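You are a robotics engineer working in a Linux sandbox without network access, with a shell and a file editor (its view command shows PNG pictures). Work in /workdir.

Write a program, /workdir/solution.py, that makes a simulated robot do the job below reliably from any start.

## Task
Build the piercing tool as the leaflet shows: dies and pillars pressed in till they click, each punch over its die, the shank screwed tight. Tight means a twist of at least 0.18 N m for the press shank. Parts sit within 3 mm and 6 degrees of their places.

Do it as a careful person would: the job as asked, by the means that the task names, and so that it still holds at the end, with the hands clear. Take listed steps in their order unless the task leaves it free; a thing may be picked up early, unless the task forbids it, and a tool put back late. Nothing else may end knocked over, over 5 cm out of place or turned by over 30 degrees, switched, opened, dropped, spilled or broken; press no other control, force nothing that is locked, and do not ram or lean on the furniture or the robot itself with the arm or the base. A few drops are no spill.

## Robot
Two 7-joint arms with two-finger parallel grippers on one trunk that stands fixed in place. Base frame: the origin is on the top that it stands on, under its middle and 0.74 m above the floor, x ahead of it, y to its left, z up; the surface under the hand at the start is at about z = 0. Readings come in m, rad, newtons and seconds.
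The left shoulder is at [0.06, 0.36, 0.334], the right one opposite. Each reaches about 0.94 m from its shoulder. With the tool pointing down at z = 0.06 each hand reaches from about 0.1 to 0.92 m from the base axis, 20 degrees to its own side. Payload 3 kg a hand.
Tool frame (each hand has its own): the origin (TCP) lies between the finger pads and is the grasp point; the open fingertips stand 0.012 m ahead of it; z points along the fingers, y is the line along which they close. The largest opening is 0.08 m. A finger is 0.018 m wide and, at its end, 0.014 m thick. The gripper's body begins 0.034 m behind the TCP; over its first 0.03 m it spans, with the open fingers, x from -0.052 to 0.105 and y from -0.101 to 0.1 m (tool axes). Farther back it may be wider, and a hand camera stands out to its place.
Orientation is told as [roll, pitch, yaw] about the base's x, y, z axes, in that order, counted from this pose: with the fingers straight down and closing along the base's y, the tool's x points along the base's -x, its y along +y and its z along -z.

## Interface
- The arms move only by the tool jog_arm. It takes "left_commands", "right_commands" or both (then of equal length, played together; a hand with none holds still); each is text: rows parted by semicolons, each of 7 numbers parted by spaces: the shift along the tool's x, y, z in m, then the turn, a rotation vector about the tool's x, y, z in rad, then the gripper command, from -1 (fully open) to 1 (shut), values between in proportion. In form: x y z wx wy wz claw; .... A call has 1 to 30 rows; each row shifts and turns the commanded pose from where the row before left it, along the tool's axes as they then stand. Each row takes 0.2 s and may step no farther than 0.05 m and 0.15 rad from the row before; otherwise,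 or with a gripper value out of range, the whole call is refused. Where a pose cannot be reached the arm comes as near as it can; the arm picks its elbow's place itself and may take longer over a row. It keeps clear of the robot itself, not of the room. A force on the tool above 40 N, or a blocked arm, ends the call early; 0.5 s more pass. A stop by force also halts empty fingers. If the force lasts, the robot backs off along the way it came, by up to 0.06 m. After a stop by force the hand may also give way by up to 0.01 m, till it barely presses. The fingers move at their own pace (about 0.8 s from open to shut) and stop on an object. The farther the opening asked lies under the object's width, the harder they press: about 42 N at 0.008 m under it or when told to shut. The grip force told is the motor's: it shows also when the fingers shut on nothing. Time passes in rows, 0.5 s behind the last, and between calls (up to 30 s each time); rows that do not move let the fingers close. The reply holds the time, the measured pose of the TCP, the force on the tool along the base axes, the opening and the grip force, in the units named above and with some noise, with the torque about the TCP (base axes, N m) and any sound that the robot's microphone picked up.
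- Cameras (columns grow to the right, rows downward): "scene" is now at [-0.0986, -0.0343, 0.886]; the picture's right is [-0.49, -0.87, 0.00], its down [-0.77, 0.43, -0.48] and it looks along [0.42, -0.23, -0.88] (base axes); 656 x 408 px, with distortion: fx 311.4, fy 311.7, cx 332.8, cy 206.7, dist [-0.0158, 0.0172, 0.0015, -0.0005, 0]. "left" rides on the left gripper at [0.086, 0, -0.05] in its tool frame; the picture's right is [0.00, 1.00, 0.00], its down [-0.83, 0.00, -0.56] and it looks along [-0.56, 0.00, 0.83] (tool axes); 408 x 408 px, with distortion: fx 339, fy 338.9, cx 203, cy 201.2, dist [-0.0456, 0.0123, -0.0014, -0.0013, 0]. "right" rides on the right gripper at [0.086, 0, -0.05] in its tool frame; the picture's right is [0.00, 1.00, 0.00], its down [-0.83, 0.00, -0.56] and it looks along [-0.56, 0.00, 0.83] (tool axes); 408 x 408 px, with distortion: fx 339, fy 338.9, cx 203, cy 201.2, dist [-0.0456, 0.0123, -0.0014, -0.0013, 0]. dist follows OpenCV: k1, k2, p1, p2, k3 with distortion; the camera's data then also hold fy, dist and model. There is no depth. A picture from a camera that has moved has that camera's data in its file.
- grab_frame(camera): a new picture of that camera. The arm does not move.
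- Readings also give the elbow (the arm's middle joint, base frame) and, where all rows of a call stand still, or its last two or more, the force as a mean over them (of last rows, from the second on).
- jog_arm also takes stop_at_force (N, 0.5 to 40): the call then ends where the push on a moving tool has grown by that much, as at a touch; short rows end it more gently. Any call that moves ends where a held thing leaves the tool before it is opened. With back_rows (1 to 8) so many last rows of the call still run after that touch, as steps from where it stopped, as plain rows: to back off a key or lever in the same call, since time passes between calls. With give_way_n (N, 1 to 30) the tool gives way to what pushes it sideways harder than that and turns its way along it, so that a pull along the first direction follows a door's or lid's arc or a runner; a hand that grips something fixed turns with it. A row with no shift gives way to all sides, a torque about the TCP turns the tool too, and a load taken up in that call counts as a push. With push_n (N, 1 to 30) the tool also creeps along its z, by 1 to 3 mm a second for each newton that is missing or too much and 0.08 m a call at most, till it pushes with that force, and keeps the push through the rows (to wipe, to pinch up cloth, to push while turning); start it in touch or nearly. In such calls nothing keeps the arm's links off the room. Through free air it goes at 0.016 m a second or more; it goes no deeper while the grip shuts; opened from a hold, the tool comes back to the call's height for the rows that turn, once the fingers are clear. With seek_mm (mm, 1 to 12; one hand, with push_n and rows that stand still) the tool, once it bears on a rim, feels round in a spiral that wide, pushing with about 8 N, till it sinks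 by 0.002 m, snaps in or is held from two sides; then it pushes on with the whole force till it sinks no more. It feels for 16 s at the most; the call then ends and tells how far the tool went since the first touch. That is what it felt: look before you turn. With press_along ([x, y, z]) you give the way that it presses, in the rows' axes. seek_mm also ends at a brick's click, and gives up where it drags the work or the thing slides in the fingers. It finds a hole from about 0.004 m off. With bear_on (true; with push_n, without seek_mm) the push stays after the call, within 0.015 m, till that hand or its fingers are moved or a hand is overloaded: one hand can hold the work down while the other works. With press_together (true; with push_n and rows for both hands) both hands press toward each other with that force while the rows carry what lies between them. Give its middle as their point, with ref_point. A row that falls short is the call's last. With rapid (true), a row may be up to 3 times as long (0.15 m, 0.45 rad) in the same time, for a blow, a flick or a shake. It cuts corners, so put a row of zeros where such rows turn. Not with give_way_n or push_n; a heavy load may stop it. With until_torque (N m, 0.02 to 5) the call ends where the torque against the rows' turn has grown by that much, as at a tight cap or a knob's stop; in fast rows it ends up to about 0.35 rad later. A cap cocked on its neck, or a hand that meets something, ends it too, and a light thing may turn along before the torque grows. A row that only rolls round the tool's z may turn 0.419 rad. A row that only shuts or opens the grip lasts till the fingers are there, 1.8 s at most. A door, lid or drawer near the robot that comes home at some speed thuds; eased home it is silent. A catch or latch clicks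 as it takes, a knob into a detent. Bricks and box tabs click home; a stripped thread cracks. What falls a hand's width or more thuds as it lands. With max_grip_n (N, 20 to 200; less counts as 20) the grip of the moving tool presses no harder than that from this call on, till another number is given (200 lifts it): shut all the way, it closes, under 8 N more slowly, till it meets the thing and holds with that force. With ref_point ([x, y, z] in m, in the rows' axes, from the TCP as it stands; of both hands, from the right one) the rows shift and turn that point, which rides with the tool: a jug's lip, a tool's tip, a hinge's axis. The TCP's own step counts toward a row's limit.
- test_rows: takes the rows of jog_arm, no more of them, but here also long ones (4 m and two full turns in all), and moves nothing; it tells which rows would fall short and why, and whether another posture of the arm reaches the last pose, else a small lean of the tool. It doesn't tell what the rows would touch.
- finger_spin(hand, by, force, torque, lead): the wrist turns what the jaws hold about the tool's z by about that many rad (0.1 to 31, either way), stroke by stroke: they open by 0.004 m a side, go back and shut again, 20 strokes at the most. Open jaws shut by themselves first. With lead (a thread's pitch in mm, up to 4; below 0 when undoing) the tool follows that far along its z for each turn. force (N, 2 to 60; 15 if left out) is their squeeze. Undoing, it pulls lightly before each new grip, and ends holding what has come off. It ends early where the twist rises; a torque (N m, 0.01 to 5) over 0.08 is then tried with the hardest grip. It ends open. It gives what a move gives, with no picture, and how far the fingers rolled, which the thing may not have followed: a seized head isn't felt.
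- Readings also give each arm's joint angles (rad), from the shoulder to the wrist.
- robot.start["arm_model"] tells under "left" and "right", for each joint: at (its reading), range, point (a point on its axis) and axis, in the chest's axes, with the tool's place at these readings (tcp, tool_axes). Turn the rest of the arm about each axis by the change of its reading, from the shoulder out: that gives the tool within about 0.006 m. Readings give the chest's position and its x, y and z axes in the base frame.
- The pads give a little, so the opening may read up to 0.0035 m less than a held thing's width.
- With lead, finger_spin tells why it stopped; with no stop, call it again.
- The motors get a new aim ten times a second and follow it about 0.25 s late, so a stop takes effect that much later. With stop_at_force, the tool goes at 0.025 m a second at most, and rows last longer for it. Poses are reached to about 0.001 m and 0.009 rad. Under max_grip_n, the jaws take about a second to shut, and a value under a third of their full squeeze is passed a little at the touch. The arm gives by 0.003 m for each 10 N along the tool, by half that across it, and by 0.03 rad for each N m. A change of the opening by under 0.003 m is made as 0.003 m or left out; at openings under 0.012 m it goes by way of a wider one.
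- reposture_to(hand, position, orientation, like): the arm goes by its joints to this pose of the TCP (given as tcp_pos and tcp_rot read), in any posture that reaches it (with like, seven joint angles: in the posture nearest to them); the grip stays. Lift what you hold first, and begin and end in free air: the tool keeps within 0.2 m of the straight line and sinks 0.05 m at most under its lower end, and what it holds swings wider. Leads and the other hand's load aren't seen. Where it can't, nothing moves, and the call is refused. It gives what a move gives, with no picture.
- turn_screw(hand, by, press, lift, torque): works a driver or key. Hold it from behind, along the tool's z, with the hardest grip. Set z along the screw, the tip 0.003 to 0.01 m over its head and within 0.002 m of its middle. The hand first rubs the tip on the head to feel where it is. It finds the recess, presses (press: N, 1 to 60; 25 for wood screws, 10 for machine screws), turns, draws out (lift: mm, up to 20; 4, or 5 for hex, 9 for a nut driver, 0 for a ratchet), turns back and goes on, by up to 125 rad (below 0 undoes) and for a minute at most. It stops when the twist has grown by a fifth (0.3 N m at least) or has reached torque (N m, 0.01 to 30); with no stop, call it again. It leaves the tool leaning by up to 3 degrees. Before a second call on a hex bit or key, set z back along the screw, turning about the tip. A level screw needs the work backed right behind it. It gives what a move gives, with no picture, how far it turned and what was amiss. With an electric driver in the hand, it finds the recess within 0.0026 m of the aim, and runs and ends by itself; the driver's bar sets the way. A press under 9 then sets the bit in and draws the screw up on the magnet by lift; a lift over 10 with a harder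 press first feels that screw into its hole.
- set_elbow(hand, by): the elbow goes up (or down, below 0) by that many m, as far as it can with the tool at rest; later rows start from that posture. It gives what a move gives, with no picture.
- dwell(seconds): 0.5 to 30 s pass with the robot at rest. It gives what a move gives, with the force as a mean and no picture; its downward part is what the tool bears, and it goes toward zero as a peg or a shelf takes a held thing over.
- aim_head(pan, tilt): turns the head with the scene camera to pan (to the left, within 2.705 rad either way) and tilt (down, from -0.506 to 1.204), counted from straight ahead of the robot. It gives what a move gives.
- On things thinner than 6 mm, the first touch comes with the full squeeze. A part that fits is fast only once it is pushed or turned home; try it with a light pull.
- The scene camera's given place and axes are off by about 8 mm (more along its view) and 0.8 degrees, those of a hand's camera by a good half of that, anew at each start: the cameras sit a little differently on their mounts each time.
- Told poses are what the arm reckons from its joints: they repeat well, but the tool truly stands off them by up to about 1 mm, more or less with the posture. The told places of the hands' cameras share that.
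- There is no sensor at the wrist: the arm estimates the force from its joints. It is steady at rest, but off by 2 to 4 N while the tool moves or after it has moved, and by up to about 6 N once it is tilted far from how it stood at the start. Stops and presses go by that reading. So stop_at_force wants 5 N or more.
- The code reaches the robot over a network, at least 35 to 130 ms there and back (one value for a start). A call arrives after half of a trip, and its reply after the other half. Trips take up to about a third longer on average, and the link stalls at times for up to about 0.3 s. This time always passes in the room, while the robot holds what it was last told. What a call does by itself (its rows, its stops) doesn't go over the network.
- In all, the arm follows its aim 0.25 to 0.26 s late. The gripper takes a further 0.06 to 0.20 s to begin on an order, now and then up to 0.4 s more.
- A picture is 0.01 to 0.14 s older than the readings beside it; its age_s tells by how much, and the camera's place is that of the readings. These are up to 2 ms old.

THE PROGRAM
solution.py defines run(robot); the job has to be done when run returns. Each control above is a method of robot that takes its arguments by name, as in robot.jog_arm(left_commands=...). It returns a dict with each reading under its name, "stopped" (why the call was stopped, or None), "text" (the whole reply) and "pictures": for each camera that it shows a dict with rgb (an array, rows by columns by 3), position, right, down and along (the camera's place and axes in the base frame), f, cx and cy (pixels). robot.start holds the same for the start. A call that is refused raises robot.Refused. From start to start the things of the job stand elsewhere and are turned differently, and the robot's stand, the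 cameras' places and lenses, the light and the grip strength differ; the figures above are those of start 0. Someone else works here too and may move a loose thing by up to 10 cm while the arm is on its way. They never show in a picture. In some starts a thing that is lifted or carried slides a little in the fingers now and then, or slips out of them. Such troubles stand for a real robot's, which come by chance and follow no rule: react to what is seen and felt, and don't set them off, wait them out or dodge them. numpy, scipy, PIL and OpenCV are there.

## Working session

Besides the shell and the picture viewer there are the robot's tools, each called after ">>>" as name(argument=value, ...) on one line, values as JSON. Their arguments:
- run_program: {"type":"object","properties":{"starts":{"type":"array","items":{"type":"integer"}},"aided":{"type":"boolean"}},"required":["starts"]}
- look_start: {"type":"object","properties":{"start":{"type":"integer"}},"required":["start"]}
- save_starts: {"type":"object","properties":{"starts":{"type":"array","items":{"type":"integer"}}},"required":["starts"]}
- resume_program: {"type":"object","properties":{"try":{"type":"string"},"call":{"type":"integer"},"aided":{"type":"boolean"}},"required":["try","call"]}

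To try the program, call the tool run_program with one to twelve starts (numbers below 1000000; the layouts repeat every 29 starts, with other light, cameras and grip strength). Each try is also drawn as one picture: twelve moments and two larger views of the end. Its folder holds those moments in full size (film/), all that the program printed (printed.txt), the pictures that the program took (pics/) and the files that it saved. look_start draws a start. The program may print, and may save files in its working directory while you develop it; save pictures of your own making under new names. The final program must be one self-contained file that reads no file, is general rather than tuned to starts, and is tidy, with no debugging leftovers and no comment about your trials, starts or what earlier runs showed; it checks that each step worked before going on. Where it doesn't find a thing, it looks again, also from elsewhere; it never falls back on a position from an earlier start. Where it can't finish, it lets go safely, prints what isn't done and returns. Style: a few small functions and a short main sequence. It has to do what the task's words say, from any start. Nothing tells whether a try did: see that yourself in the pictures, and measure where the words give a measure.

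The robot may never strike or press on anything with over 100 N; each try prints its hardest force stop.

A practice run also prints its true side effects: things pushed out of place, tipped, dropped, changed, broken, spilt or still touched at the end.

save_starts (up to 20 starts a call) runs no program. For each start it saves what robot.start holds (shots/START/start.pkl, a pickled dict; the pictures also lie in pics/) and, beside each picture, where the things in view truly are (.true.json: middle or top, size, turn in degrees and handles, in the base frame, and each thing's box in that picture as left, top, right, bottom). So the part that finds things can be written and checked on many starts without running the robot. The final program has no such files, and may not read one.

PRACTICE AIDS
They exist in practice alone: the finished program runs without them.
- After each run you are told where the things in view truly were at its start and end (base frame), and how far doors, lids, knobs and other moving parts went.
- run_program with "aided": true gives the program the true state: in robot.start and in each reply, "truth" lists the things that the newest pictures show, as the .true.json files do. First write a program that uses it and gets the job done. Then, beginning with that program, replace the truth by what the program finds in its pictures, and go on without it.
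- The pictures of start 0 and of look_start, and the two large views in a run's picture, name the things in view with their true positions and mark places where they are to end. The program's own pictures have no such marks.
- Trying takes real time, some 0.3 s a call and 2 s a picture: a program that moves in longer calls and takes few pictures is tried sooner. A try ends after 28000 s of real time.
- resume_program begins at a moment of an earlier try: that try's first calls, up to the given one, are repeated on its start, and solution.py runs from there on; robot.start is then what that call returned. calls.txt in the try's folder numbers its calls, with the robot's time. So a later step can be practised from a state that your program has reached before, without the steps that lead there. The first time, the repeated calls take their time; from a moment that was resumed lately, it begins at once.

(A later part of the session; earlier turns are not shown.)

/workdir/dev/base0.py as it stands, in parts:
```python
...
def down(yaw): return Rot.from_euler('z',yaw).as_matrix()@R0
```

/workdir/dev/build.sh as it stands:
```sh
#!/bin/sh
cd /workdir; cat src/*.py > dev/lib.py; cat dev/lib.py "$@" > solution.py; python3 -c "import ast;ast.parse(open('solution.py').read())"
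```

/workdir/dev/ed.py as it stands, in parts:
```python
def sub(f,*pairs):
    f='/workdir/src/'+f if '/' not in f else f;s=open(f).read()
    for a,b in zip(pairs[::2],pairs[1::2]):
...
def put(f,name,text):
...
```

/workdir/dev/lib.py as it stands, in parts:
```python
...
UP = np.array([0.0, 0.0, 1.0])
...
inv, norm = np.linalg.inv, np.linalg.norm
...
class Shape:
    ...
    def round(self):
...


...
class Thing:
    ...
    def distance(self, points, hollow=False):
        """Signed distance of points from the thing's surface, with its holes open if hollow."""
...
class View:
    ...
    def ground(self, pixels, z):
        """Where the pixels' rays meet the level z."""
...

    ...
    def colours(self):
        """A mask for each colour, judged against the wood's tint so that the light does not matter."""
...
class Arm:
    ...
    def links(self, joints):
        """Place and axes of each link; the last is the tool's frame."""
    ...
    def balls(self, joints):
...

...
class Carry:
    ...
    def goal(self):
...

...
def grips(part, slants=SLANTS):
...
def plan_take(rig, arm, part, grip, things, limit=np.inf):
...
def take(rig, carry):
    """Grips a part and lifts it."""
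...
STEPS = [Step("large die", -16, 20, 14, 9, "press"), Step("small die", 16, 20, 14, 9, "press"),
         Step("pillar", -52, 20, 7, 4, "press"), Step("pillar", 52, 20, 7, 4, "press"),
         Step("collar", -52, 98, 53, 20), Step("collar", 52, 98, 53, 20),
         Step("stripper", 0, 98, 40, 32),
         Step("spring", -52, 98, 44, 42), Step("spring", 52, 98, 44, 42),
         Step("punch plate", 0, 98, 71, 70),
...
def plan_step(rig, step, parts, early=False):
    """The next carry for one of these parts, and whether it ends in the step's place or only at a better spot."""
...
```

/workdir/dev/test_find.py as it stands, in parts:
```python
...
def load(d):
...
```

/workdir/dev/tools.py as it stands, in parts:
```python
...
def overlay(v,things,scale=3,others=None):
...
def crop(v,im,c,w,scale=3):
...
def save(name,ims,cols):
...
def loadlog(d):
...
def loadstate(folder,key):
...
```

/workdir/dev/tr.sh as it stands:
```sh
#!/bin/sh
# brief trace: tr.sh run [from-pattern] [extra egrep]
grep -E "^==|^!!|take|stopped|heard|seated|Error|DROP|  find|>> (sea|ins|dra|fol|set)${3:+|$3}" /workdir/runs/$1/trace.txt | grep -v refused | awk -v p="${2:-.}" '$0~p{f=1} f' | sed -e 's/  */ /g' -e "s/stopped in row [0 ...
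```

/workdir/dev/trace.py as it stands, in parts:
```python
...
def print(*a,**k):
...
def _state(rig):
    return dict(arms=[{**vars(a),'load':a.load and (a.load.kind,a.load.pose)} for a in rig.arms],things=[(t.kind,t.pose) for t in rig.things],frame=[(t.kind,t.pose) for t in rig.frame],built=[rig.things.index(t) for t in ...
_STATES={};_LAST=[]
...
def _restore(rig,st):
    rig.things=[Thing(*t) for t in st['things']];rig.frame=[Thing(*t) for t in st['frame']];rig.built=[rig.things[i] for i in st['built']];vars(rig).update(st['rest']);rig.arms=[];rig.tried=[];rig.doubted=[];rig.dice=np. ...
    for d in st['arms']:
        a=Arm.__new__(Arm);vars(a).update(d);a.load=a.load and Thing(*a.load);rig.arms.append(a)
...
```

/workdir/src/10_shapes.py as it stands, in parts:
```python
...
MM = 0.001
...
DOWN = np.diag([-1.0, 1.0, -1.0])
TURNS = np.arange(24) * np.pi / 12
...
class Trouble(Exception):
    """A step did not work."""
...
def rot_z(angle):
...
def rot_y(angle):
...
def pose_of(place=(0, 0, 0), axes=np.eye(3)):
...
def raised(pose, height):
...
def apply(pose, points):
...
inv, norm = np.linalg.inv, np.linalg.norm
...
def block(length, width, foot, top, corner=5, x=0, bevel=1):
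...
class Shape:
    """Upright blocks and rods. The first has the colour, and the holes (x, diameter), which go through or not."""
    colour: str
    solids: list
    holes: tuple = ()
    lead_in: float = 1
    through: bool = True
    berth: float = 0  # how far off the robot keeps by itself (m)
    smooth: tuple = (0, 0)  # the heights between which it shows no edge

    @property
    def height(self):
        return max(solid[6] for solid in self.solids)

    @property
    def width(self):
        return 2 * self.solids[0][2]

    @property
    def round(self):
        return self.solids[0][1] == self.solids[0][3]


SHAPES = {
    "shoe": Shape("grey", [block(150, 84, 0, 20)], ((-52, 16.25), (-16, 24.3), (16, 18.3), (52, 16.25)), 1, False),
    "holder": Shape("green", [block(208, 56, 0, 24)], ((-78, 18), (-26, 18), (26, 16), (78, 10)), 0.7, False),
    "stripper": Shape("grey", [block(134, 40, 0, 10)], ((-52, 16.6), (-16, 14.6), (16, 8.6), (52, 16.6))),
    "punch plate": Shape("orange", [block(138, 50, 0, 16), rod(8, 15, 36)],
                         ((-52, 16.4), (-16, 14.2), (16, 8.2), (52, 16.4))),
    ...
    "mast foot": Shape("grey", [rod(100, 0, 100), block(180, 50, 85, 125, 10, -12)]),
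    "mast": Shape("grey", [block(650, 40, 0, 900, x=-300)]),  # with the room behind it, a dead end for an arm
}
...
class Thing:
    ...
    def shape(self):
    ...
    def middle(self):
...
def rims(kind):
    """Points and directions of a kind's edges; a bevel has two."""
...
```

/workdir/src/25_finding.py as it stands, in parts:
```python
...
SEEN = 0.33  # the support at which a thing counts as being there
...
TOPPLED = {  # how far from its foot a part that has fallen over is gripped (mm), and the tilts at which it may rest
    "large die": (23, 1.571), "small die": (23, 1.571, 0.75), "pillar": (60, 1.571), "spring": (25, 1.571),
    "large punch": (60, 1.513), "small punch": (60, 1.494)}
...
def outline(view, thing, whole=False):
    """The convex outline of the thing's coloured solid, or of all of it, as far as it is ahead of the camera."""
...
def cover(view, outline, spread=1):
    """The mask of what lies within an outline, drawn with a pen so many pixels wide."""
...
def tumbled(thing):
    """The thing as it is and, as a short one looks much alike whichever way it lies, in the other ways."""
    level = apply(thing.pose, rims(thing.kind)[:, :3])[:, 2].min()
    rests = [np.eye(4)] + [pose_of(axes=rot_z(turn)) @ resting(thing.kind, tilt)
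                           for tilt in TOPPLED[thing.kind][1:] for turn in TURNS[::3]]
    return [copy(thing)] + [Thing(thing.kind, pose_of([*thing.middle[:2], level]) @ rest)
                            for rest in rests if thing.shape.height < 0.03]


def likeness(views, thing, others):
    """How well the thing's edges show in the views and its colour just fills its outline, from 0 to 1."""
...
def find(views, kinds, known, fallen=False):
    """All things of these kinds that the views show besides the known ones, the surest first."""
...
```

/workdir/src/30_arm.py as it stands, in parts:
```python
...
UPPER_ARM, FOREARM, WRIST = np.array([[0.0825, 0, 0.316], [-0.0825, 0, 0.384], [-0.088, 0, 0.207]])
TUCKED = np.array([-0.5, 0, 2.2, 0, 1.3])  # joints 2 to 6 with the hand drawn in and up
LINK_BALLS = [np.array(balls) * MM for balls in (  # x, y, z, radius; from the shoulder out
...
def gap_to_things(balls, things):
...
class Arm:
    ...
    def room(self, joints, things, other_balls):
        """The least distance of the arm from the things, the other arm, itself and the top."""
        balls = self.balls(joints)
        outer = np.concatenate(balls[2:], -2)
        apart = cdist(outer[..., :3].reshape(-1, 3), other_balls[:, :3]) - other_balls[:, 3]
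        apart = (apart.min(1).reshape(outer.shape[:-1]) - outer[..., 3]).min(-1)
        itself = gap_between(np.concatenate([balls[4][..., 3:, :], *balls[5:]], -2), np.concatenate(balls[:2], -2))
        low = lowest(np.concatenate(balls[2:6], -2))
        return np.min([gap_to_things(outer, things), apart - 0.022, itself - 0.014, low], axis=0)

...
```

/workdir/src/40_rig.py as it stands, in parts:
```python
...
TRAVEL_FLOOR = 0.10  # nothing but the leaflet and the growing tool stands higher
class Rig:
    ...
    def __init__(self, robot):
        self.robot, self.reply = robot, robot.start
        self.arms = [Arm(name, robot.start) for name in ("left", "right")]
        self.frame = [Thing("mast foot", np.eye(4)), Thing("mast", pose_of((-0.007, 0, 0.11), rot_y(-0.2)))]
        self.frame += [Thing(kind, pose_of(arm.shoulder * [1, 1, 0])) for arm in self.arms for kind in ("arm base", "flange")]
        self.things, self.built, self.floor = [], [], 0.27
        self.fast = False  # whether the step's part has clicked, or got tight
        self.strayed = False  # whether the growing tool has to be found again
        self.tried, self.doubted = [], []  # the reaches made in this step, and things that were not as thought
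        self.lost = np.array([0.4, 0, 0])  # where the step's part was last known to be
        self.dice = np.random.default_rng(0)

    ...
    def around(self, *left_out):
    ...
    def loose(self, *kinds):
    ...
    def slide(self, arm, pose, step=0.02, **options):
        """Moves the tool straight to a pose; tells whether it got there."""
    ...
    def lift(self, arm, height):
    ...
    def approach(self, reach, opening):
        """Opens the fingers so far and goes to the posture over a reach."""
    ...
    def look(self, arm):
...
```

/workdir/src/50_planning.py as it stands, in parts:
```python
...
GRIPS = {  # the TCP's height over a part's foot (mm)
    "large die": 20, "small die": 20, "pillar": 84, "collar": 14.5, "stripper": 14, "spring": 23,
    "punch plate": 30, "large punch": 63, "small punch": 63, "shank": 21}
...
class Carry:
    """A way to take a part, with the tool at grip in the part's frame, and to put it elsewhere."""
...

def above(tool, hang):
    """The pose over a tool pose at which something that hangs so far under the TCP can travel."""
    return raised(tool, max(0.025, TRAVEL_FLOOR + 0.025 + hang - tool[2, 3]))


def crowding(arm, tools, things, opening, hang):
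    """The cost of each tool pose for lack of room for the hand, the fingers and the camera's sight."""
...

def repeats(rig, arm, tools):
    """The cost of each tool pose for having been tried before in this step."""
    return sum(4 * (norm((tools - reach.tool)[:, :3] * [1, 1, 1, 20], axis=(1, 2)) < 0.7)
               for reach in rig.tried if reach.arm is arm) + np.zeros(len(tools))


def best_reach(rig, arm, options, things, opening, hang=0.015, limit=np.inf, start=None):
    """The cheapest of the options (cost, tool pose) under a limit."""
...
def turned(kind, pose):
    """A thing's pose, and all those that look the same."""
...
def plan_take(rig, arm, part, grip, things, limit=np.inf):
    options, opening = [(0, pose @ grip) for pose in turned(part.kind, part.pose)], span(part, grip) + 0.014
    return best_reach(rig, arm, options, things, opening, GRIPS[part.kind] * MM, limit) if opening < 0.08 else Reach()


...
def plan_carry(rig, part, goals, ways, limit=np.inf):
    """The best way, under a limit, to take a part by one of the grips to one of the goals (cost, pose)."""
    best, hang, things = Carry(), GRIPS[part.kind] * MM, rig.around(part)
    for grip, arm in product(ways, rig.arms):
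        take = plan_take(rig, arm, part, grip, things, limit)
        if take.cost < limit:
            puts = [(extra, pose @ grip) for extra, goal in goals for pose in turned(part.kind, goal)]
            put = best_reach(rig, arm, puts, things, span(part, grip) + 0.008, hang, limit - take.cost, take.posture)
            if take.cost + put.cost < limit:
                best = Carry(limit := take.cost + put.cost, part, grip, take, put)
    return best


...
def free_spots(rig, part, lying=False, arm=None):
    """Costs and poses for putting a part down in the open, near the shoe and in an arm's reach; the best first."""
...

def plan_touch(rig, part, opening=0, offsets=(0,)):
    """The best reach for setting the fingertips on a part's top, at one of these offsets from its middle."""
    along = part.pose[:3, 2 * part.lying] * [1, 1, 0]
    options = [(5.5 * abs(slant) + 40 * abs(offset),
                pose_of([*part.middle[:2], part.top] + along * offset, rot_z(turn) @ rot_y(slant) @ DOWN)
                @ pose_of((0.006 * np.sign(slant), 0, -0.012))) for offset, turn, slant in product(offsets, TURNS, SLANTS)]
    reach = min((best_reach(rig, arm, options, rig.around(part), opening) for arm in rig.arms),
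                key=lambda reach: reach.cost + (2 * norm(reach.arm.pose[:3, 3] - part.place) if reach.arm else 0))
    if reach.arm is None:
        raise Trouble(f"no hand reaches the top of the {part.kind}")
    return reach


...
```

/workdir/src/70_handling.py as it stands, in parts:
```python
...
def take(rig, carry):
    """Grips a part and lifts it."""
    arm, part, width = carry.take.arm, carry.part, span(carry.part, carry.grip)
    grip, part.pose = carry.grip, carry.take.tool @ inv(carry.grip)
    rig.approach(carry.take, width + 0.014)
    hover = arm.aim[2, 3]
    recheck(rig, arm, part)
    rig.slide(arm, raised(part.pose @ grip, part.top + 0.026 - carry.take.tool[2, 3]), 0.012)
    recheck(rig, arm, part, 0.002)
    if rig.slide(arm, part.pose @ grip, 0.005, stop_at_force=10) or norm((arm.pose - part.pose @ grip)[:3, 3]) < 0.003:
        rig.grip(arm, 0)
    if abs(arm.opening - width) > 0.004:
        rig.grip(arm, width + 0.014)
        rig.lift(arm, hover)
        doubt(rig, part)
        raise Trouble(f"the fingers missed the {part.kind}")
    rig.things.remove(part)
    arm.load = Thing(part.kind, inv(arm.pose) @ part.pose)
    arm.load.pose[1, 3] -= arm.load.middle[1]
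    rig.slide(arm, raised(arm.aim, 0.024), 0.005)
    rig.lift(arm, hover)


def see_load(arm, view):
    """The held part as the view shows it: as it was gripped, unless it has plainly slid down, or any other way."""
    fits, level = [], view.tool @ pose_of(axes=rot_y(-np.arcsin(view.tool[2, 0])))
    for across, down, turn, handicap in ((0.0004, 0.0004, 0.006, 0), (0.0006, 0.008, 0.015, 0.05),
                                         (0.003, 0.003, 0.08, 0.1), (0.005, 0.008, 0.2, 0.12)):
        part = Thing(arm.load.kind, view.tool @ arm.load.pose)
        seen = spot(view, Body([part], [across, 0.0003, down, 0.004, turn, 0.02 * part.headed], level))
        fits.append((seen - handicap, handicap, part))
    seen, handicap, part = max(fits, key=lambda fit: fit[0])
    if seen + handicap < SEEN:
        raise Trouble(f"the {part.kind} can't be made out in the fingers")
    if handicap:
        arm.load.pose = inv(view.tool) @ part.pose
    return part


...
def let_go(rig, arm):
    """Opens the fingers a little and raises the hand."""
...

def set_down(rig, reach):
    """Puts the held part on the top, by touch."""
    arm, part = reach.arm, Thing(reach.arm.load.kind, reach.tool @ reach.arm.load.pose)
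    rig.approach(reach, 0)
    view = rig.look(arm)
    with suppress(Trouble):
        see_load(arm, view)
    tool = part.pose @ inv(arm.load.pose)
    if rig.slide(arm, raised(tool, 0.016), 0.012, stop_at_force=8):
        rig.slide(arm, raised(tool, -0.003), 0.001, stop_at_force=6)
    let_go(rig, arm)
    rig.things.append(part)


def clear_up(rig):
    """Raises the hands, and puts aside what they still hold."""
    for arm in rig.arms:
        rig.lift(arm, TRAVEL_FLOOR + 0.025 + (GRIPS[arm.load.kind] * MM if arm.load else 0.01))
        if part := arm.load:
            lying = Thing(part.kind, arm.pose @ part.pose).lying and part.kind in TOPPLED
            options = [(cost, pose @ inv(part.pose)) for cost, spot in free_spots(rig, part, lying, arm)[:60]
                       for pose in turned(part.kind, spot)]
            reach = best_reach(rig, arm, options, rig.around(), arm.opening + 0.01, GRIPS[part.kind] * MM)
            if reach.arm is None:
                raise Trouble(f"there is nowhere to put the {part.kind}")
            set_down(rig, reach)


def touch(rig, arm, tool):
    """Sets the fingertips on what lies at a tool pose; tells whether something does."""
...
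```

```bash
cd /workdir && sed -n '/#687/,$p' runs/034_start38/trace.txt | grep -v refused | sed -e 's/  */ /g' | cut -c1-120 | head -24;  python3 tmp/e4.py 034_start38 T676 T679 T680 T684 T687 T689 T690 T691 T695| cut -c1-260
```

```text
 #687 jog l t1389 [ -30.7 -173.3 309.4] F [-0.2 0.3 -1.4] w38.9 sl0.72 
 #688 jog l t1390 [ -28.8 -182.4 310.9] F [ 0.7 0.1 -1.7] w38.9 sl0.46 
 #689 jog l t1392 [ -29. -182.6 310.9] F [ 0.5 0.1 -1.8] w38.9 sl0.46 
!! #689 the left arm did not get through
 #690 rep r t1393 [ 215.7 -862.5 499.9] F [-0.3 0.2 0.5] w33.9 sl1.16 
 #691 rep r t1394 [ 59.8 -884.8 520.9] F [-0.6 0.1 -0.7] w33.9 sl1.15 
 #692 jog l t1406 [ -29.6 -183.4 312.4] F [ 1. 0.2 -1.6] w38.9 sl0.46 
 #693 jog l t1407 [ -36.7 -186.1 318.2] F [ 0.9 0.1 -1.2] w38.9 sl0.46 
!! #693 the left arm did not get through
 find [('shank', 0.43, [6.0, -130.0, 0.0], 0)]
 missing ['shank']
 #694 jog l t1413 [ -36.6 -186.1 318.1] F [ 0.8 0.2 -1.3] w38.9 sl0.46 
!! #694 the left arm did not get through
 #695 jog l t1421 [ -36.6 -186.1 318.1] F [ 0.8 0.3 -1.3] w38.9 sl0.46 
!! #695 the left arm did not get through
 #696 jog l t1433 [ -44.9 -188.8 330.1] F [ 1.1 -0.6 -2.6] w38.9 sl0.33 
!! #696 the left arm did not get through
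 #697 jog l t1443 [ -44.9 -188.8 330.2] F [ 0.9 -0.6 -2.7] w38.9 sl0.33 
!! #697 the left arm did not get through
 #698 jog l t1453 [ -44.9 -188.8 330.2] F [ 0.9 -0.5 -2.6] w38.9 sl0.33 
!! #698 the left arm did not get through
!! #698 there is no way for the left arm
!! #698 there is no way for the left arm
!! #698 there is no way for the left arm
T676 rep l [1.06 0.21 0.82 1.6  0.03 1.7  0.42] self [405, 409, 385] other 72 mast[210, 112, 66, 89, 60] -> self [384, 389, 350] other 62 mast[191, 77, 32, 83, 29]
T679 rep l [ 0.86  0.38  1.09  1.79 -0.09  1.73  0.46] self [387, 389, 324] other 49 mast[211, 111, 69, 88, 28] -> self [386, 386, 327] other 61 mast[207, 99, 51, 75, 32]
T680 rep l [ 0.73  0.52  1.33  1.8  -0.33  1.69  0.5 ] self [390, 388, 319] other 45 mast[223, 131, 86, 82, 32] -> self [383, 383, 326] other 65 mast[207, 95, 47, 69, 36]
T684 rep l [ 0.6   0.71  1.53  1.88 -0.76  1.73  0.04] self [388, 376, 324] other 41 mast[251, 168, 103, 73, 62] -> self [374, 370, 357] other 63 mast[213, 91, 39, 50, 60]
T687 rep l [ 0.62  1.01  1.7   1.89 -1.17  1.88 -0.27] self [392, 374, 332] other 39 mast[257, 189, 103, 71, 60] -> self [371, 364, 359] other 57 mast[214, 88, 35, 41, 62]
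T689 jog l [ 0.67  1.27  1.83  1.89 -1.42  2.09 -0.39] self [392, 375, 332] other 40 mast[235, 190, 102, 69, 61] -> 
T691 rep l [ 0.67  1.27  1.83  1.89 -1.42  2.08 -0.39] self [392, 375, 333] other 29 mast[235, 190, 102, 69, 61] -> self [406, 391, 379] other 86 mast[217, 200, 96, 62, 63]
T695 rep l [ 0.68  1.27  1.84  1.88 -1.41  2.07 -0.39] self [394, 378, 337] other 31 mast[232, 190, 103, 70, 63] -> self [414, 399, 391] other 87 mast[178, 159, 93, 62, 77]
```

```bash
cd /workdir && cat > tmp/e5.py <<'E'
import sys; sys.path[:0]=['/workdir/dev']
from tools import *
rig=loadstate('034_start38','T519');a=rig.arms[0]
Q=[loadstate('034_start38',k).arms[0].joints for k in('T511','T519','T537','T544','T653','T654','T676','T684','T687','T689','T695')]+[np.array(q) for q in([0.38,1.297,1.546,2.189,-1.351,1.625,-1.728],[0.384,1.485,1.569,2.187,-1.487,1.751,-1.705])]
for q in Q:
    l=a.links(q);b=a.balls(q);seg=np.linspace(l[3][0],l[4][0],100);r=norm(seg[:,:2],axis=1);i=r.argmin()
    r2=np.hypot(seg[:,0]+.007+.2*(seg[:,2]-.11),seg[:,1])
    m=[t for t in rig.frame if t.kind=='mast'][0]
    print('wrist',(l[4][0]*1e3).round(),'seg r %.0f at'%(r[i]*1e3),(seg[i]*1e3).round(),'lean r %.0f'%(r2.min()*1e3),((m.distance(b[4][:,:3])-b[4][:,3])*1e3).round(),(b[4][-2,:3]*1e3).round())
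E
python3 tmp/e5.py
```

```text
wrist [ 74. -71. 353.] seg r 99 at [ 87. -48. 371.] lean r 148 [178. 188. 193. 135. 100.] [ 132. -119.  354.]
wrist [ 80. -77. 353.] seg r 111 at [ 83. -74. 353.] lean r 156 [233. 224. 211. 139. 106.] [ 124. -138.  353.]
wrist [ 79. -76. 353.] seg r 109 at [ 82. -73. 354.] lean r 155 [231. 222. 210. 138. 105.] [ 123. -136.  353.]
wrist [ -56. -148.  539.] seg r 43 at [ 35. -24. 551.] lean r 119 [111. 121. 148. 139. 108.] [  -6. -202.  551.]
wrist [ -44. -144.  516.] seg r 47 at [ 37. -28. 537.] lean r 121 [115. 125. 150. 138. 106.] [   8. -197.  527.]
wrist [ -52. -144.  531.] seg r 45 at [ 36. -27. 545.] lean r 119 [116. 125. 149. 137. 105.] [  -2. -198.  542.]
wrist [ -45. -151.  647.] seg r 1 at [ -0.   1. 641.] lean r 108 [ 67.  92. 127. 135. 110.] [  26. -172.  634.]
wrist [ -46. -141.  534.] seg r 46 at [ 38. -26. 548.] lean r 121 [120. 128. 150. 135. 103.] [   7. -193.  535.]
wrist [ -47. -139.  530.] seg r 63 at [ 44. -46. 524.] lean r 128 [139. 143. 160. 137. 104.] [  -5. -200.  543.]
wrist [ -49. -138.  531.] seg r 72 at [ 48. -54. 503.] lean r 130 [140. 146. 164. 136. 102.] [ -11. -200.  547.]
wrist [ -49. -139.  537.] seg r 72 at [ 47. -55. 508.] lean r 131 [140. 147. 165. 137. 103.] [ -11. -201.  553.]
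wrist [  42. -110.  367.] seg r 107 at [ 77. -73. 373.] lean r 149 [199. 193. 192. 138. 103.] [  84. -172.  366.]
wrist [  43. -112.  347.] seg r 109 at [ 77. -78. 349.] lean r 148 [196. 190. 189. 137. 102.] [  84. -175.  346.]
```

```bash
cd /workdir/dev && python3 - <<'E'
from ed import *
sub('10_shapes.py','''"mast": Shape("grey", [block(650, 40, 0, 900, x=-300)]),  # with the room behind it, a dead end for an arm''','''"mast": Shape("grey", [block(650, 40, 0, 900, x=-300)], berth=0.025),  # and the room behind it, a dead end''')
sub('30_arm.py','''TUCKED = ''','''MAST = Thing("mast", pose_of((-0.007, 0, 0.11), rot_y(-0.2)))
TUCKED = ''',
'''        return np.min([gap_to_things(outer, things), apart - 0.022, itself - 0.014, low], axis=0)''',
'''        wrist = MAST.distance(balls[5][..., 0, :3]) - 0.12  # the robot lets it no nearer
        return np.min([gap_to_things(outer, things), apart - 0.022, itself - 0.014, low, wrist], axis=0)''')
sub('40_rig.py','''Thing("mast", pose_of((-0.007, 0, 0.11), rot_y(-0.2)))]''','''MAST]''')
E
cd ..; sh dev/build.sh; cat > tmp/e6.py <<'E'
import sys; sys.path[:0]=['/workdir/dev']
from tools import *
rig=loadstate('034_start38',502);part=rig.loose('shank')[0];step=STEPS[-1]
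for a in rig.arms:
    print(a.name,[round(float(plan_take(rig,a,part,g,rig.around(part)).cost),1) for g in grips(part)])
c,f=plan_step(rig,step,[part]);print('  plan',c.take.arm.name,f,round(c.cost,1),'slant %.2f'%np.arcsin(c.take.tool[2,0]),c.take.posture.round(2),c.goal[:3,3])
E
python3 tmp/e6.py; sh dev/tr.sh 034_start46 '== stripper' 'spot|#[0-9]* (jog|rep)' | head -60
```

```text
left [inf, 4.8, 4.6, 5.3, 5.2, 7.1, inf]
right [inf, inf, inf, 8.5, inf, inf, inf]
  plan left False 6.5 slant -0.25 [ 0.24  1.29  1.5   2.21 -1.13  1.34 -1.55] [ 0.16 -0.16 -0.  ]
== stripper 0 call 290 cpu100
 take left stripper [ 210. -316.7 0 ] slant -0.25 cost 4.7+1.6
 #291 jog l t552 [-267.6 769.4 520.5] F [ 0.5 0.5 -0.6] w54.6 
 #292 rep r t555 [ 472.7 -578.4 258.8] F [0.3 0.7 1.6] w34.7 
 #293 rep r t557 [ 50.2 -876.9 387.2] F [0.5 2.1 0.6] w34.7 
 #294 rep r t560 [-414.1 -584.6 520.8] F [-0.3 1.7 0.3] w34.7 
 #295 rep l t564 [ 43.7 928.2 495.3] F [-0.2 0.3 -0.1] w54.6 {'OFF': ([-1.66, -0.02, 0.07, 1.7, -0.02, 1.4, -0.39], [-1.51, -0.02,
 #296 rep l t567 [516.2 806.8 467.3] F [-0.3 1.3 0.2] w54.6 
 #297 rep l t569 [759.3 216.4 425.5] F [-0.2 1. -0.4] w54.6 
 #298 rep l t572 [ 211. -316.1 139.8] F [-1.3 1.3 0.1] w54.6 
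 spot v48 stripper 0.69 [-0.3 0.3 0 0 0 -8. ]
 #301 jog l t577 [ 209.2 -316.9 36.3] F [-0.4 1.4 0.7] w54.6 
 spot v49 stripper 0.74 [ 0.1 -0.3 0 0 0 0 ]
 #304 jog l t581 [ 209.8 -317. 14.9] F [-0.1 0.8 -0.1] w54.6 
 #305 jog l t582 [ 210. -317.1 15.2] F [-0.3 1.5 1.5] w39.8 
 #306 jog l t584 [ 210.2 -316.4 38.8] F [-1.4 0.9 -3.5] w39.8 foot [ 209.9 -316.4 23.6] 
 #307 jog l t586 [ 210.5 -316.5 138.2] F [ 0.3 1.2 -3.3] w39.8 foot [ 210.2 -316.5 123. ] 
 #308 rep l t588 [ 378.7 -199.4 139.5] F [-2.9 -4. -2.9] w40.2 foot [ 378.4 -199.4 124.3] 
 spot v50 stripper 0.13 [-0.4 0.2 0.2 0.2 2.8 -0.5]
 spot v50 stripper 0.16 [-0. 0.1 2. -0.1 -5.1 5.4]
 spot v50 stripper 0.19 [-2.2 0.1 -1.1 -0.4 86.7 6.1]
 spot v50 stripper 0.60 [-12.2 0 -9.9 2.1 259.7 -14.7]
 spot v50 shoe 0.26 [ 4.3 16.3 0.2 0 0 0.1]
!! #310 the shoe is not where it was
!! #310 there is nowhere to put the stripper
!! #310 there is nowhere to put the stripper
!! #310 there is nowhere to put the stripper
!! #310 there is nowhere to put the stripper
!! #310 there is nowhere to put the stripper
!! #310 there is nowhere to put the stripper
!! #310 there is nowhere to put the stripper
!! #310 there is nowhere to put the stripper
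!! #310 there is nowhere to put the stripper
!! #310 there is nowhere to put the stripper
!! #310 there is nowhere to put the stripper
!! #310 there is nowhere to put the stripper
!! #310 there is nowhere to put the stripper
!! #310 there is nowhere to put the stripper
!! #310 there is nowhere to put the stripper
!! #310 there is nowhere to put the stripper
!! #310 there is nowhere to put the stripper
!! #310 there is nowhere to put the stripper
!! #310 there is nowhere to put the stripper
!! #310 the stripper could not be built in
!! #310 there is nowhere to put the stripper
 #311 rep l t621 [ 464.2 -171.3 314. ] F [-0.1 0.2 -4.6] w39.8 foot [ 457.1 -169.6 307.4] 
 #312 rep l t623 [699.7 240.6 355.6] F [ 0.2 -1.9 -3.5] w39.8 foot [695.7 234.3 349.1] 
 #313 rep l t626 [518.1 736.4 387.9] F [-0.3 2. -3. ] w39.8 foot [523.6 731.8 381.1] 
 #314 rep l t627 [159.3 911.9 444.4] F [-0.4 -0.1 -3. ] w39.8 foot [164.7 916.1 437.2] {'OFF': ([-1.31, 0.04, -0.09, 1.72, 0.02, 1
 #315 rep l t631 [-299.9 741.7 521.1] F [-1. 0.4 -4.5] w39.8 foot [-304.7 746.9 514.2] 
```

```bash
cd /workdir/dev && python3 - <<'E'
from ed import *
sub('50_planning.py',
'''def above(tool, hang):''','''def hang_of(kind):
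    """How far under the TCP a held part may reach; a plate's end may swing down."""
    return GRIPS[kind] * MM + 0.6 * SHAPES[kind].solids[0][1] * (not SHAPES[kind].round)


def above(tool, hang):''',
'''things, opening, GRIPS[part.kind] * MM, limit)''','''things, opening, hang_of(part.kind), limit)''',
'''Carry(), GRIPS[part.kind] * MM, rig.around(part)''','''Carry(), hang_of(part.kind), rig.around(part)''')
put('50_planning.py','repeats','''def repeats(rig, arm, tools):
    """The cost of each tool pose for having been tried before in this step, or for having proved out of reach."""
    def like(reaches, weights):
        return sum(norm((tools - each.tool)[:, :3] * weights, axis=(1, 2)) < 0.7 for each in reaches if each.arm is arm)

    return 4 * like(rig.tried, [1, 1, 1, 20]) + 12 * like(rig.barred, [0, 0, 4, 20]) + np.zeros(len(tools))
''')
sub('40_rig.py','''        self.lost = np.array''','''        self.barred = []  # the reaches in which the robot stopped short of itself
        self.lost = np.array''')
sub('70_handling.py',
'''    if rig.slide(arm, part.pose @ grip, 0.005, stop_at_force=10) or norm((arm.pose - part.pose @ grip)[:3, 3]) < 0.003:
        rig.grip(arm, 0)
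''','''    if rig.slide(arm, part.pose @ grip, 0.005, stop_at_force=10) or norm((arm.pose - part.pose @ grip)[:3, 3]) < 0.003:
        rig.grip(arm, 0)
    elif not rig.reply["stopped"]:
        rig.barred.append(carry.take)
        raise Trouble(f"the {arm.name} arm does not get down to the {part.kind}")
''',
'''    for across, down, turn, handicap in ((0.0004, 0.0004, 0.006, 0), (0.0006, 0.008, 0.015, 0.05),
                                         (0.003, 0.003, 0.08, 0.1), (0.005, 0.008, 0.2, 0.12)):
''','''    for across, down, turn, handicap in ((0.0004, 0.0004, 0.006, 0), (0.0006, 0.008, 0.015, 0.05),
                                         (0.003, 0.003, 0.08, 0.1), (0.005, 0.008, 0.2, 0.12))[:3 + arm.load.shape.round]:
''',
'''    if seen + handicap < SEEN:
        raise Trouble(f"the {part.kind} can't be made out in the fingers")
''','''    swung = part.pose[:3, 2] @ view.tool[:3, :3] @ arm.load.pose[:3, 2] < np.cos(0.6 if part.shape.round else 0.15)
    if seen + handicap < SEEN or swung:
        raise Trouble(f"the {part.kind} can't be made out in the fingers")
''')
put('70_handling.py','set_down','''def set_down(rig, reach):
    """Puts the held part on the top, by touch."""
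    arm, part = reach.arm, Thing(reach.arm.load.kind, reach.tool @ reach.arm.load.pose)
    part.pose = raised(part.pose, -part.bottom)
    rig.approach(reach, 0)
    view = rig.look(arm)
    with suppress(Trouble):
        see_load(arm, view)
    tool = part.pose @ inv(arm.load.pose)
    if crowding(arm, tool[None], rig.around(), arm.opening, 0)[0] == np.inf:
        tool = reach.tool
    if rig.slide(arm, raised(tool, 0.016), 0.012, stop_at_force=8):
        rig.slide(arm, raised(tool, -0.003), 0.001, stop_at_force=6)
    let_go(rig, arm)
    rig.things.append(part)
''')
put('70_handling.py','clear_up','''def clear_up(rig):
    """Raises the hands, and puts aside what they still hold."""
    for arm in rig.arms:
        rig.lift(arm, TRAVEL_FLOOR + 0.025 + (hang_of(arm.load.kind) if arm.load else 0.01))
        if arm.load:
            set_down(rig, plan_riddance(rig, arm))
''')
sub('50_planning.py','''def plan_touch(''','''def plan_riddance(rig, arm):
    """The best reach for putting down what a hand holds: as it is held or else, come what may, with the hand upright."""
    part, grip = arm.load, inv(arm.load.pose)
    lying = Thing(part.kind, arm.pose @ part.pose).lying and part.kind in TOPPLED
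    spots = [(cost, pose) for cost, spot in free_spots(rig, part, lying, arm)[:60] for pose in turned(part.kind, spot)]
    for options in ([(cost, pose @ grip) for cost, pose in spots],
                    [(cost, pose_of([*pose[:2, 3], 0.014], rot_z(turn) @ DOWN))
                     for cost, pose in spots[::8] for turn in TURNS[::6]]):
        if (reach := best_reach(rig, arm, options, rig.around(), arm.opening + 0.01, hang_of(part.kind))).arm:
            return reach
    raise Trouble(f"there is nowhere to put the {part.kind}")


def plan_touch(''')
sub('10_shapes.py','''    @property
    def reversed(self):''','''    @property
    def bottom(self):
        return apply(self.pose, rims(self.kind)[:, :3])[:, 2].min()

    @property
    def reversed(self):''')
sub('25_finding.py','''    level = apply(thing.pose, rims(thing.kind)[:, :3])[:, 2].min()
''','','''[*thing.middle[:2], level]''','''[*thing.middle[:2], thing.bottom]''')
E
cd ..; sed -i "s/'tried','doubted','dice'/'tried','barred','doubted','dice'/; s/rig.tried=\[\];/rig.tried=[];rig.barred=[];/" dev/trace.py dev/tools.py; sh dev/build.sh; cat dev/exp_inject.py; cat dev/fake.py | head -40
```

```text
_DONE=set();_SHARE=float(globals().get('_SHARE',.5))
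def _let_fall(rig,arm,way,tilt):
    dice=np.random.default_rng(_N[0]);up=arm.aim;print('DROP',arm.load.kind,(arm.pose@arm.load.pose)[:3,3].round(3),'way',np.round(way,3))
    row=np.r_[way@arm.aim[:3,:3],0,tilt,0];rig.jog(arm,[row]);arm.claw=-1
    load,arm.load=arm.load,None;rig.jog(arm,[row]*2+[row*[1,1,1,0,0,0]]);arm.aim=arm.pose;rig.slide(arm,pose_of(arm.pose[:3,3]+UP*.01,up[:3,:3]));arm.load=load;rig.grip(arm,0)
def _roll(rig):
    return np.random.default_rng([len(rig.built),int(rig.built[0].place[0]*1e6)]).uniform(size=4)
def _drop1(r,rig,carry):
    u=_roll(rig);arm=carry.take.arm
    if len(rig.built) in _DONE or u[0]<_SHARE: return
    _DONE.add(len(rig.built));_let_fall(rig,arm,unit(carry.put.tool[:3,3]*[1,1,0]-arm.pose[:3,3]*[1,1,0])*.02*u[1],(-1 if arm.aim[2,0]<.3 else 1)*.06*u[2])
def _drop2(rig,arm,goal,depth):
    u=_roll(rig)
    if len(rig.built) in _DONE: return
    _DONE.add(len(rig.built));d=unit((_FROM[0]-arm.pose[:3,3])*[1,1,0]);back=.12*u[1]**1.5
    rig.slide(arm,pose_of(d*back+UP*.01)@arm.aim,stop_at_force=10);_let_fall(rig,arm,-d*back/4,(-1 if arm.aim[2,0]<.3 else 1)*.02*u[2])
_FROM=[0]
_wrap(_G,'take',_drop1,lambda rig,c:_FROM.__setitem__(0,c.part.place.copy()));_wrap(_G,'insert',None,_drop2)
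_FAILS=[0];_search=search
def search(rig,kind):
    if _FAILS[0]>=2: raise Trouble('given up')
    _FAILS[0]+=1;_search(rig,kind);_FAILS[0]=0
from tools import *
class Fake:
    class Refused(Exception): pass
    def __init__(s,n):
        s.start=pickle.load(open(f'/workdir/shots/{n}/start.pkl','rb'));s.st=dict(s.start);s.n=0
    def reposture_to(s,hand,position,orientation,like):
        s.st.update({hand+'_tcp_pos':position,hand+'_tcp_rot':orientation,hand+'_joint angles':like});s.n+=1;return s.st
    def dwell(s,seconds): return s.st
    def grab_frame(s,camera): return s.start
```

```bash
cd /workdir/dev && python3 - <<'E'
from ed import *
sub('70_handling.py','''    let_go(rig, arm)
    rig.things.append(part)
''','''    let_go(rig, arm)
    if part.kind in TOPPLED or not part.lying:
        rig.things.append(part)
''')
E
cd ..; sh dev/build.sh; sh dev/tr.sh 033_start14 . 'missing' | head -30; python3 - <<'E'
import sys; sys.path[:0]=['/workdir/dev']
from tools import *
L=loadlog('033_start14')
for i,e in enumerate(L):
    t=[t for t in e['truth'] or [] if 'die button' in t['name'] and t['centre'][2]>.022]
    if t and not e['load']: print(i,e['call'],e['h'],(e['v'].eye*1e3).round(),[(x['name'][:5],x['centre'],x['tilt']) for x in t])
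E
```

```text
 find [('holder', 0.62, [529, 330, 0.0], 0), ('shoe', 0.61, [349, 360, 0.0], 0), ('punch plate', 0.47, [237, 37, 0.0], 0)]
 find [('holder', 0.77, [532, 329, 0.0], 0)]
 find [('punch plate', 0.82, [237, 33, 0.0], 0), ('spring', 0.79, [504, 199, 0.0], 0), ('spring', 0.78, [151, 199, 0.0], 0), ('sho
 missing []
== large die -16 call 50 cpu48
 take right large die [402.9 246.5 0 ] slant 0.25 cost 0.7+1.1
DROP large die [0.379 0.315 0.133] way [-0.005 0.014 0 ]
 #85 jog r t163 [358. 372. 154.2] F [ 1.5 -1. 0.4] w80.0 {'heard': 'thud'}
!! #86 the large die slipped out
 >> search #90
 missing ['large die']
 missing ['large die']
 missing ['large die']
 missing ['large die']
 missing ['large die']
 find [('holder', 0.75, [532, 329, 0.0], 0)]
 find [('spring', 0.78, [504, 199, 0.0], 0), ('punch plate', 0.78, [237, 33, 0.0], 0), ('stripper', 0.74, [356, 146, 0.0], 0), ('s
 missing ['large die']
!! #148 the large die is nowhere to be seen
 >> search #153
 find [('shank', 0.33, [319, 498, 0.0], 0)]
 missing ['large die']
 missing ['large die']
 missing ['large die']
 missing ['large die']
 missing ['large die']
 find [('holder', 0.74, [532, 329, 0.0], 0)]
 find [('punch plate', 0.81, [237, 33, 0.0], 0), ('spring', 0.77, [152, 199, 0.0], 0), ('spring', 0.77, [504, 199, 0.0], 0), ('sma
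 missing ['large die']
!! #212 the large die is nowhere to be seen
20 93 right [377. 361. 421.] [('large', [0.372, 0.337, 0.03], 0)]
21 96 right [452. 295. 421.] [('large', [0.372, 0.337, 0.03], 0)]
22 100 right [384. 489. 421.] [('large', [0.372, 0.337, 0.03], 0)]
23 104 right [247. 335. 421.] [('large', [0.372, 0.337, 0.03], 0)]
24 111 left [364. 475. 482.] [('large', [0.372, 0.337, 0.03], 0)]
25 114 left [653. 427. 483.] [('large', [0.372, 0.337, 0.03], 0)]
26 117 left [584. 124. 482.] [('large', [0.372, 0.337, 0.03], 0)]
27 120 left [363. 192. 482.] [('large', [0.372, 0.337, 0.03], 0)]
28 123 left [150. 110. 482.] [('large', [0.372, 0.337, 0.03], 0)]
29 126 left [330. -79. 483.] [('large', [0.372, 0.337, 0.03], 0)]
30 133 right [ 363. -472.  480.] [('large', [0.372, 0.337, 0.03], 0)]
31 136 right [ 653. -423.  481.] [('large', [0.372, 0.337, 0.03], 0)]
32 139 right [ 583. -122.  481.] [('large', [0.372, 0.337, 0.03], 0)]
33 142 right [ 362. -190.  481.] [('large', [0.372, 0.337, 0.03], 0)]
34 145 right [ 149. -110.  481.] [('large', [0.372, 0.337, 0.03], 0)]
35 148 right [330.  79. 481.] [('large', [0.372, 0.337, 0.03], 0)]
36 157 right [376. 384. 421.] [('large', [0.372, 0.337, 0.03], 0)]
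37 160 right [448. 454. 421.] [('large', [0.372, 0.337, 0.03], 0)]
38 164 right [246. 408. 421.] [('large', [0.372, 0.337, 0.03], 0)]
39 167 right [389. 259. 421.] [('large', [0.372, 0.337, 0.03], 0)]
40 171 left [363. 528. 483.] [('large', [0.372, 0.337, 0.03], 0)]
41 177 left [652. 480. 482.] [('large', [0.372, 0.337, 0.03], 0)]
42 180 left [582. 176. 482.] [('large', [0.372, 0.337, 0.03], 0)]
43 183 left [360. 245. 482.] [('large', [0.372, 0.337, 0.03], 0)]
44 186 left [150. 165. 483.] [('large', [0.372, 0.337, 0.03], 0)]
45 189 left [329. -26. 482.] [('large', [0.372, 0.337, 0.03], 0)]
46 193 right [ 362. -527.  481.] [('large', [0.372, 0.337, 0.03], 0)]
47 196 right [ 653. -479.  480.] [('large', [0.372, 0.337, 0.03], 0)]
48 203 right [ 582. -175.  480.] [('large', [0.372, 0.337, 0.03], 0)]
49 206 right [ 360. -244.  481.] [('large', [0.372, 0.337, 0.03], 0)]
50 209 right [ 148. -163.  480.] [('large', [0.372, 0.337, 0.03], 0)]
51 212 right [328.  25. 480.] [('large', [0.372, 0.337, 0.03], 0)]
```

```bash
cd /workdir && python3 - <<'E'
import sys; sys.path[:0]=['/workdir/dev']
from tools import *
L=loadlog('033_start14')
ims=[crop(L[i]['v'],overlay(L[i]['v'],[],4),[.355,.355,.02],260,4) for i in (20,21,22)]
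save('tmp/a.png',ims,3)
E
```

```text
(no output)
```

View /workdir/tmp/a.png

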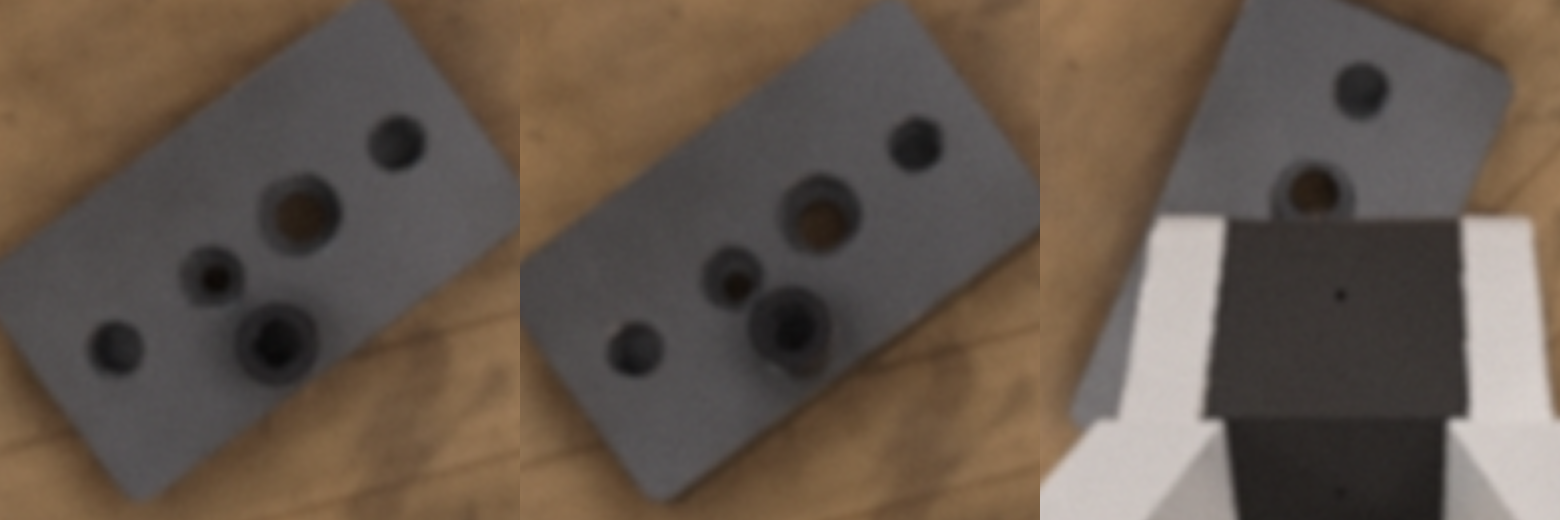

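```bash
cd /workdir/dev && python3 - <<'E'
from ed import *
put('25_finding.py','blobs','''def claim(view, thing):
    """The mask of a known thing, but for those patches on the shoe's face that are too dark or light to be it."""
    mask = cover(view, outline(view, thing, whole=True), 7)
    if thing.kind == "shoe" and (mask * view.free).any():
        rows, columns = np.nonzero(mask * view.free)
        face = thing.distance(view.ground(np.c_[columns, rows], thing.top) - UP * 0.005, hollow=True) < -0.003
        light = np.log(view.image[rows, columns].sum(-1) + 12)
        mask[rows, columns] = ~face | (abs(light - np.median(light)) < 0.25)
    return mask


def blobs(view, colour, known):
    """The convex outlines of a colour's patches, away from the known things."""
    taken = [claim(view, thing) for thing in known if thing.shape.colour == colour]
    mask = (view.colours[colour] * view.free * (sum(taken) == 0)).astype(np.uint8)
    mask = cv2.morphologyEx(mask, cv2.MORPH_CLOSE, np.ones((3, 3)))
    outlines = cv2.findContours(mask, cv2.RETR_EXTERNAL, cv2.CHAIN_APPROX_SIMPLE)[0]
    return [cv2.convexHull(each).astype(np.float32) for each in outlines if cv2.contourArea(each) > 20]
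''')
E
cd ..; sh dev/build.sh; python3 - <<'E'
import sys; sys.path[:0]=['/workdir/dev']
from tools import *
L=loadlog('033_start14')
for ids in ([20],[21],[22],[23],[20,21],[24],[27],[36],[37,38,39]):
    e=L[ids[0]];known=e['F']+e['T'];V=[L[i]['v'] for i in ids];t0=time.time()
    r=find(V,['large die','small die'],known,True)
    print(ids,[(t.kind,(t.place*1e3).round(),t.lying,round(likeness(V,t,known),2)) for t in r],'%.1fs'%(time.time()-t0))
E
```

```text
[20] [('large die', array([372., 337.,  20.]), np.False_, np.float64(0.83))] 3.1s
[21] [('large die', array([371., 337.,  20.]), np.False_, np.float64(0.66))] 2.8s
[22] [] 2.0s
[23] [('small die', array([374., 330.,  29.]), np.True_, np.float64(0.59))] 4.3s
[20, 21] [('large die', array([372., 337.,  20.]), np.False_, np.float64(0.73))] 5.9s
[24] [('large die', array([372., 337.,  20.]), np.False_, np.float64(0.74))] 4.0s
[27] [('large die', array([372., 337.,  20.]), np.False_, np.float64(0.78))] 7.5s
[36] [('large die', array([372., 337.,  20.]), np.False_, np.float64(0.76))] 6.2s
[37, 38, 39] [('large die', array([371., 337.,  20.]), np.False_, np.float64(0.57))] 7.5s
```

```bash
cd /workdir && sh dev/build.sh dev/trace.py
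```

```text
(no output)
```

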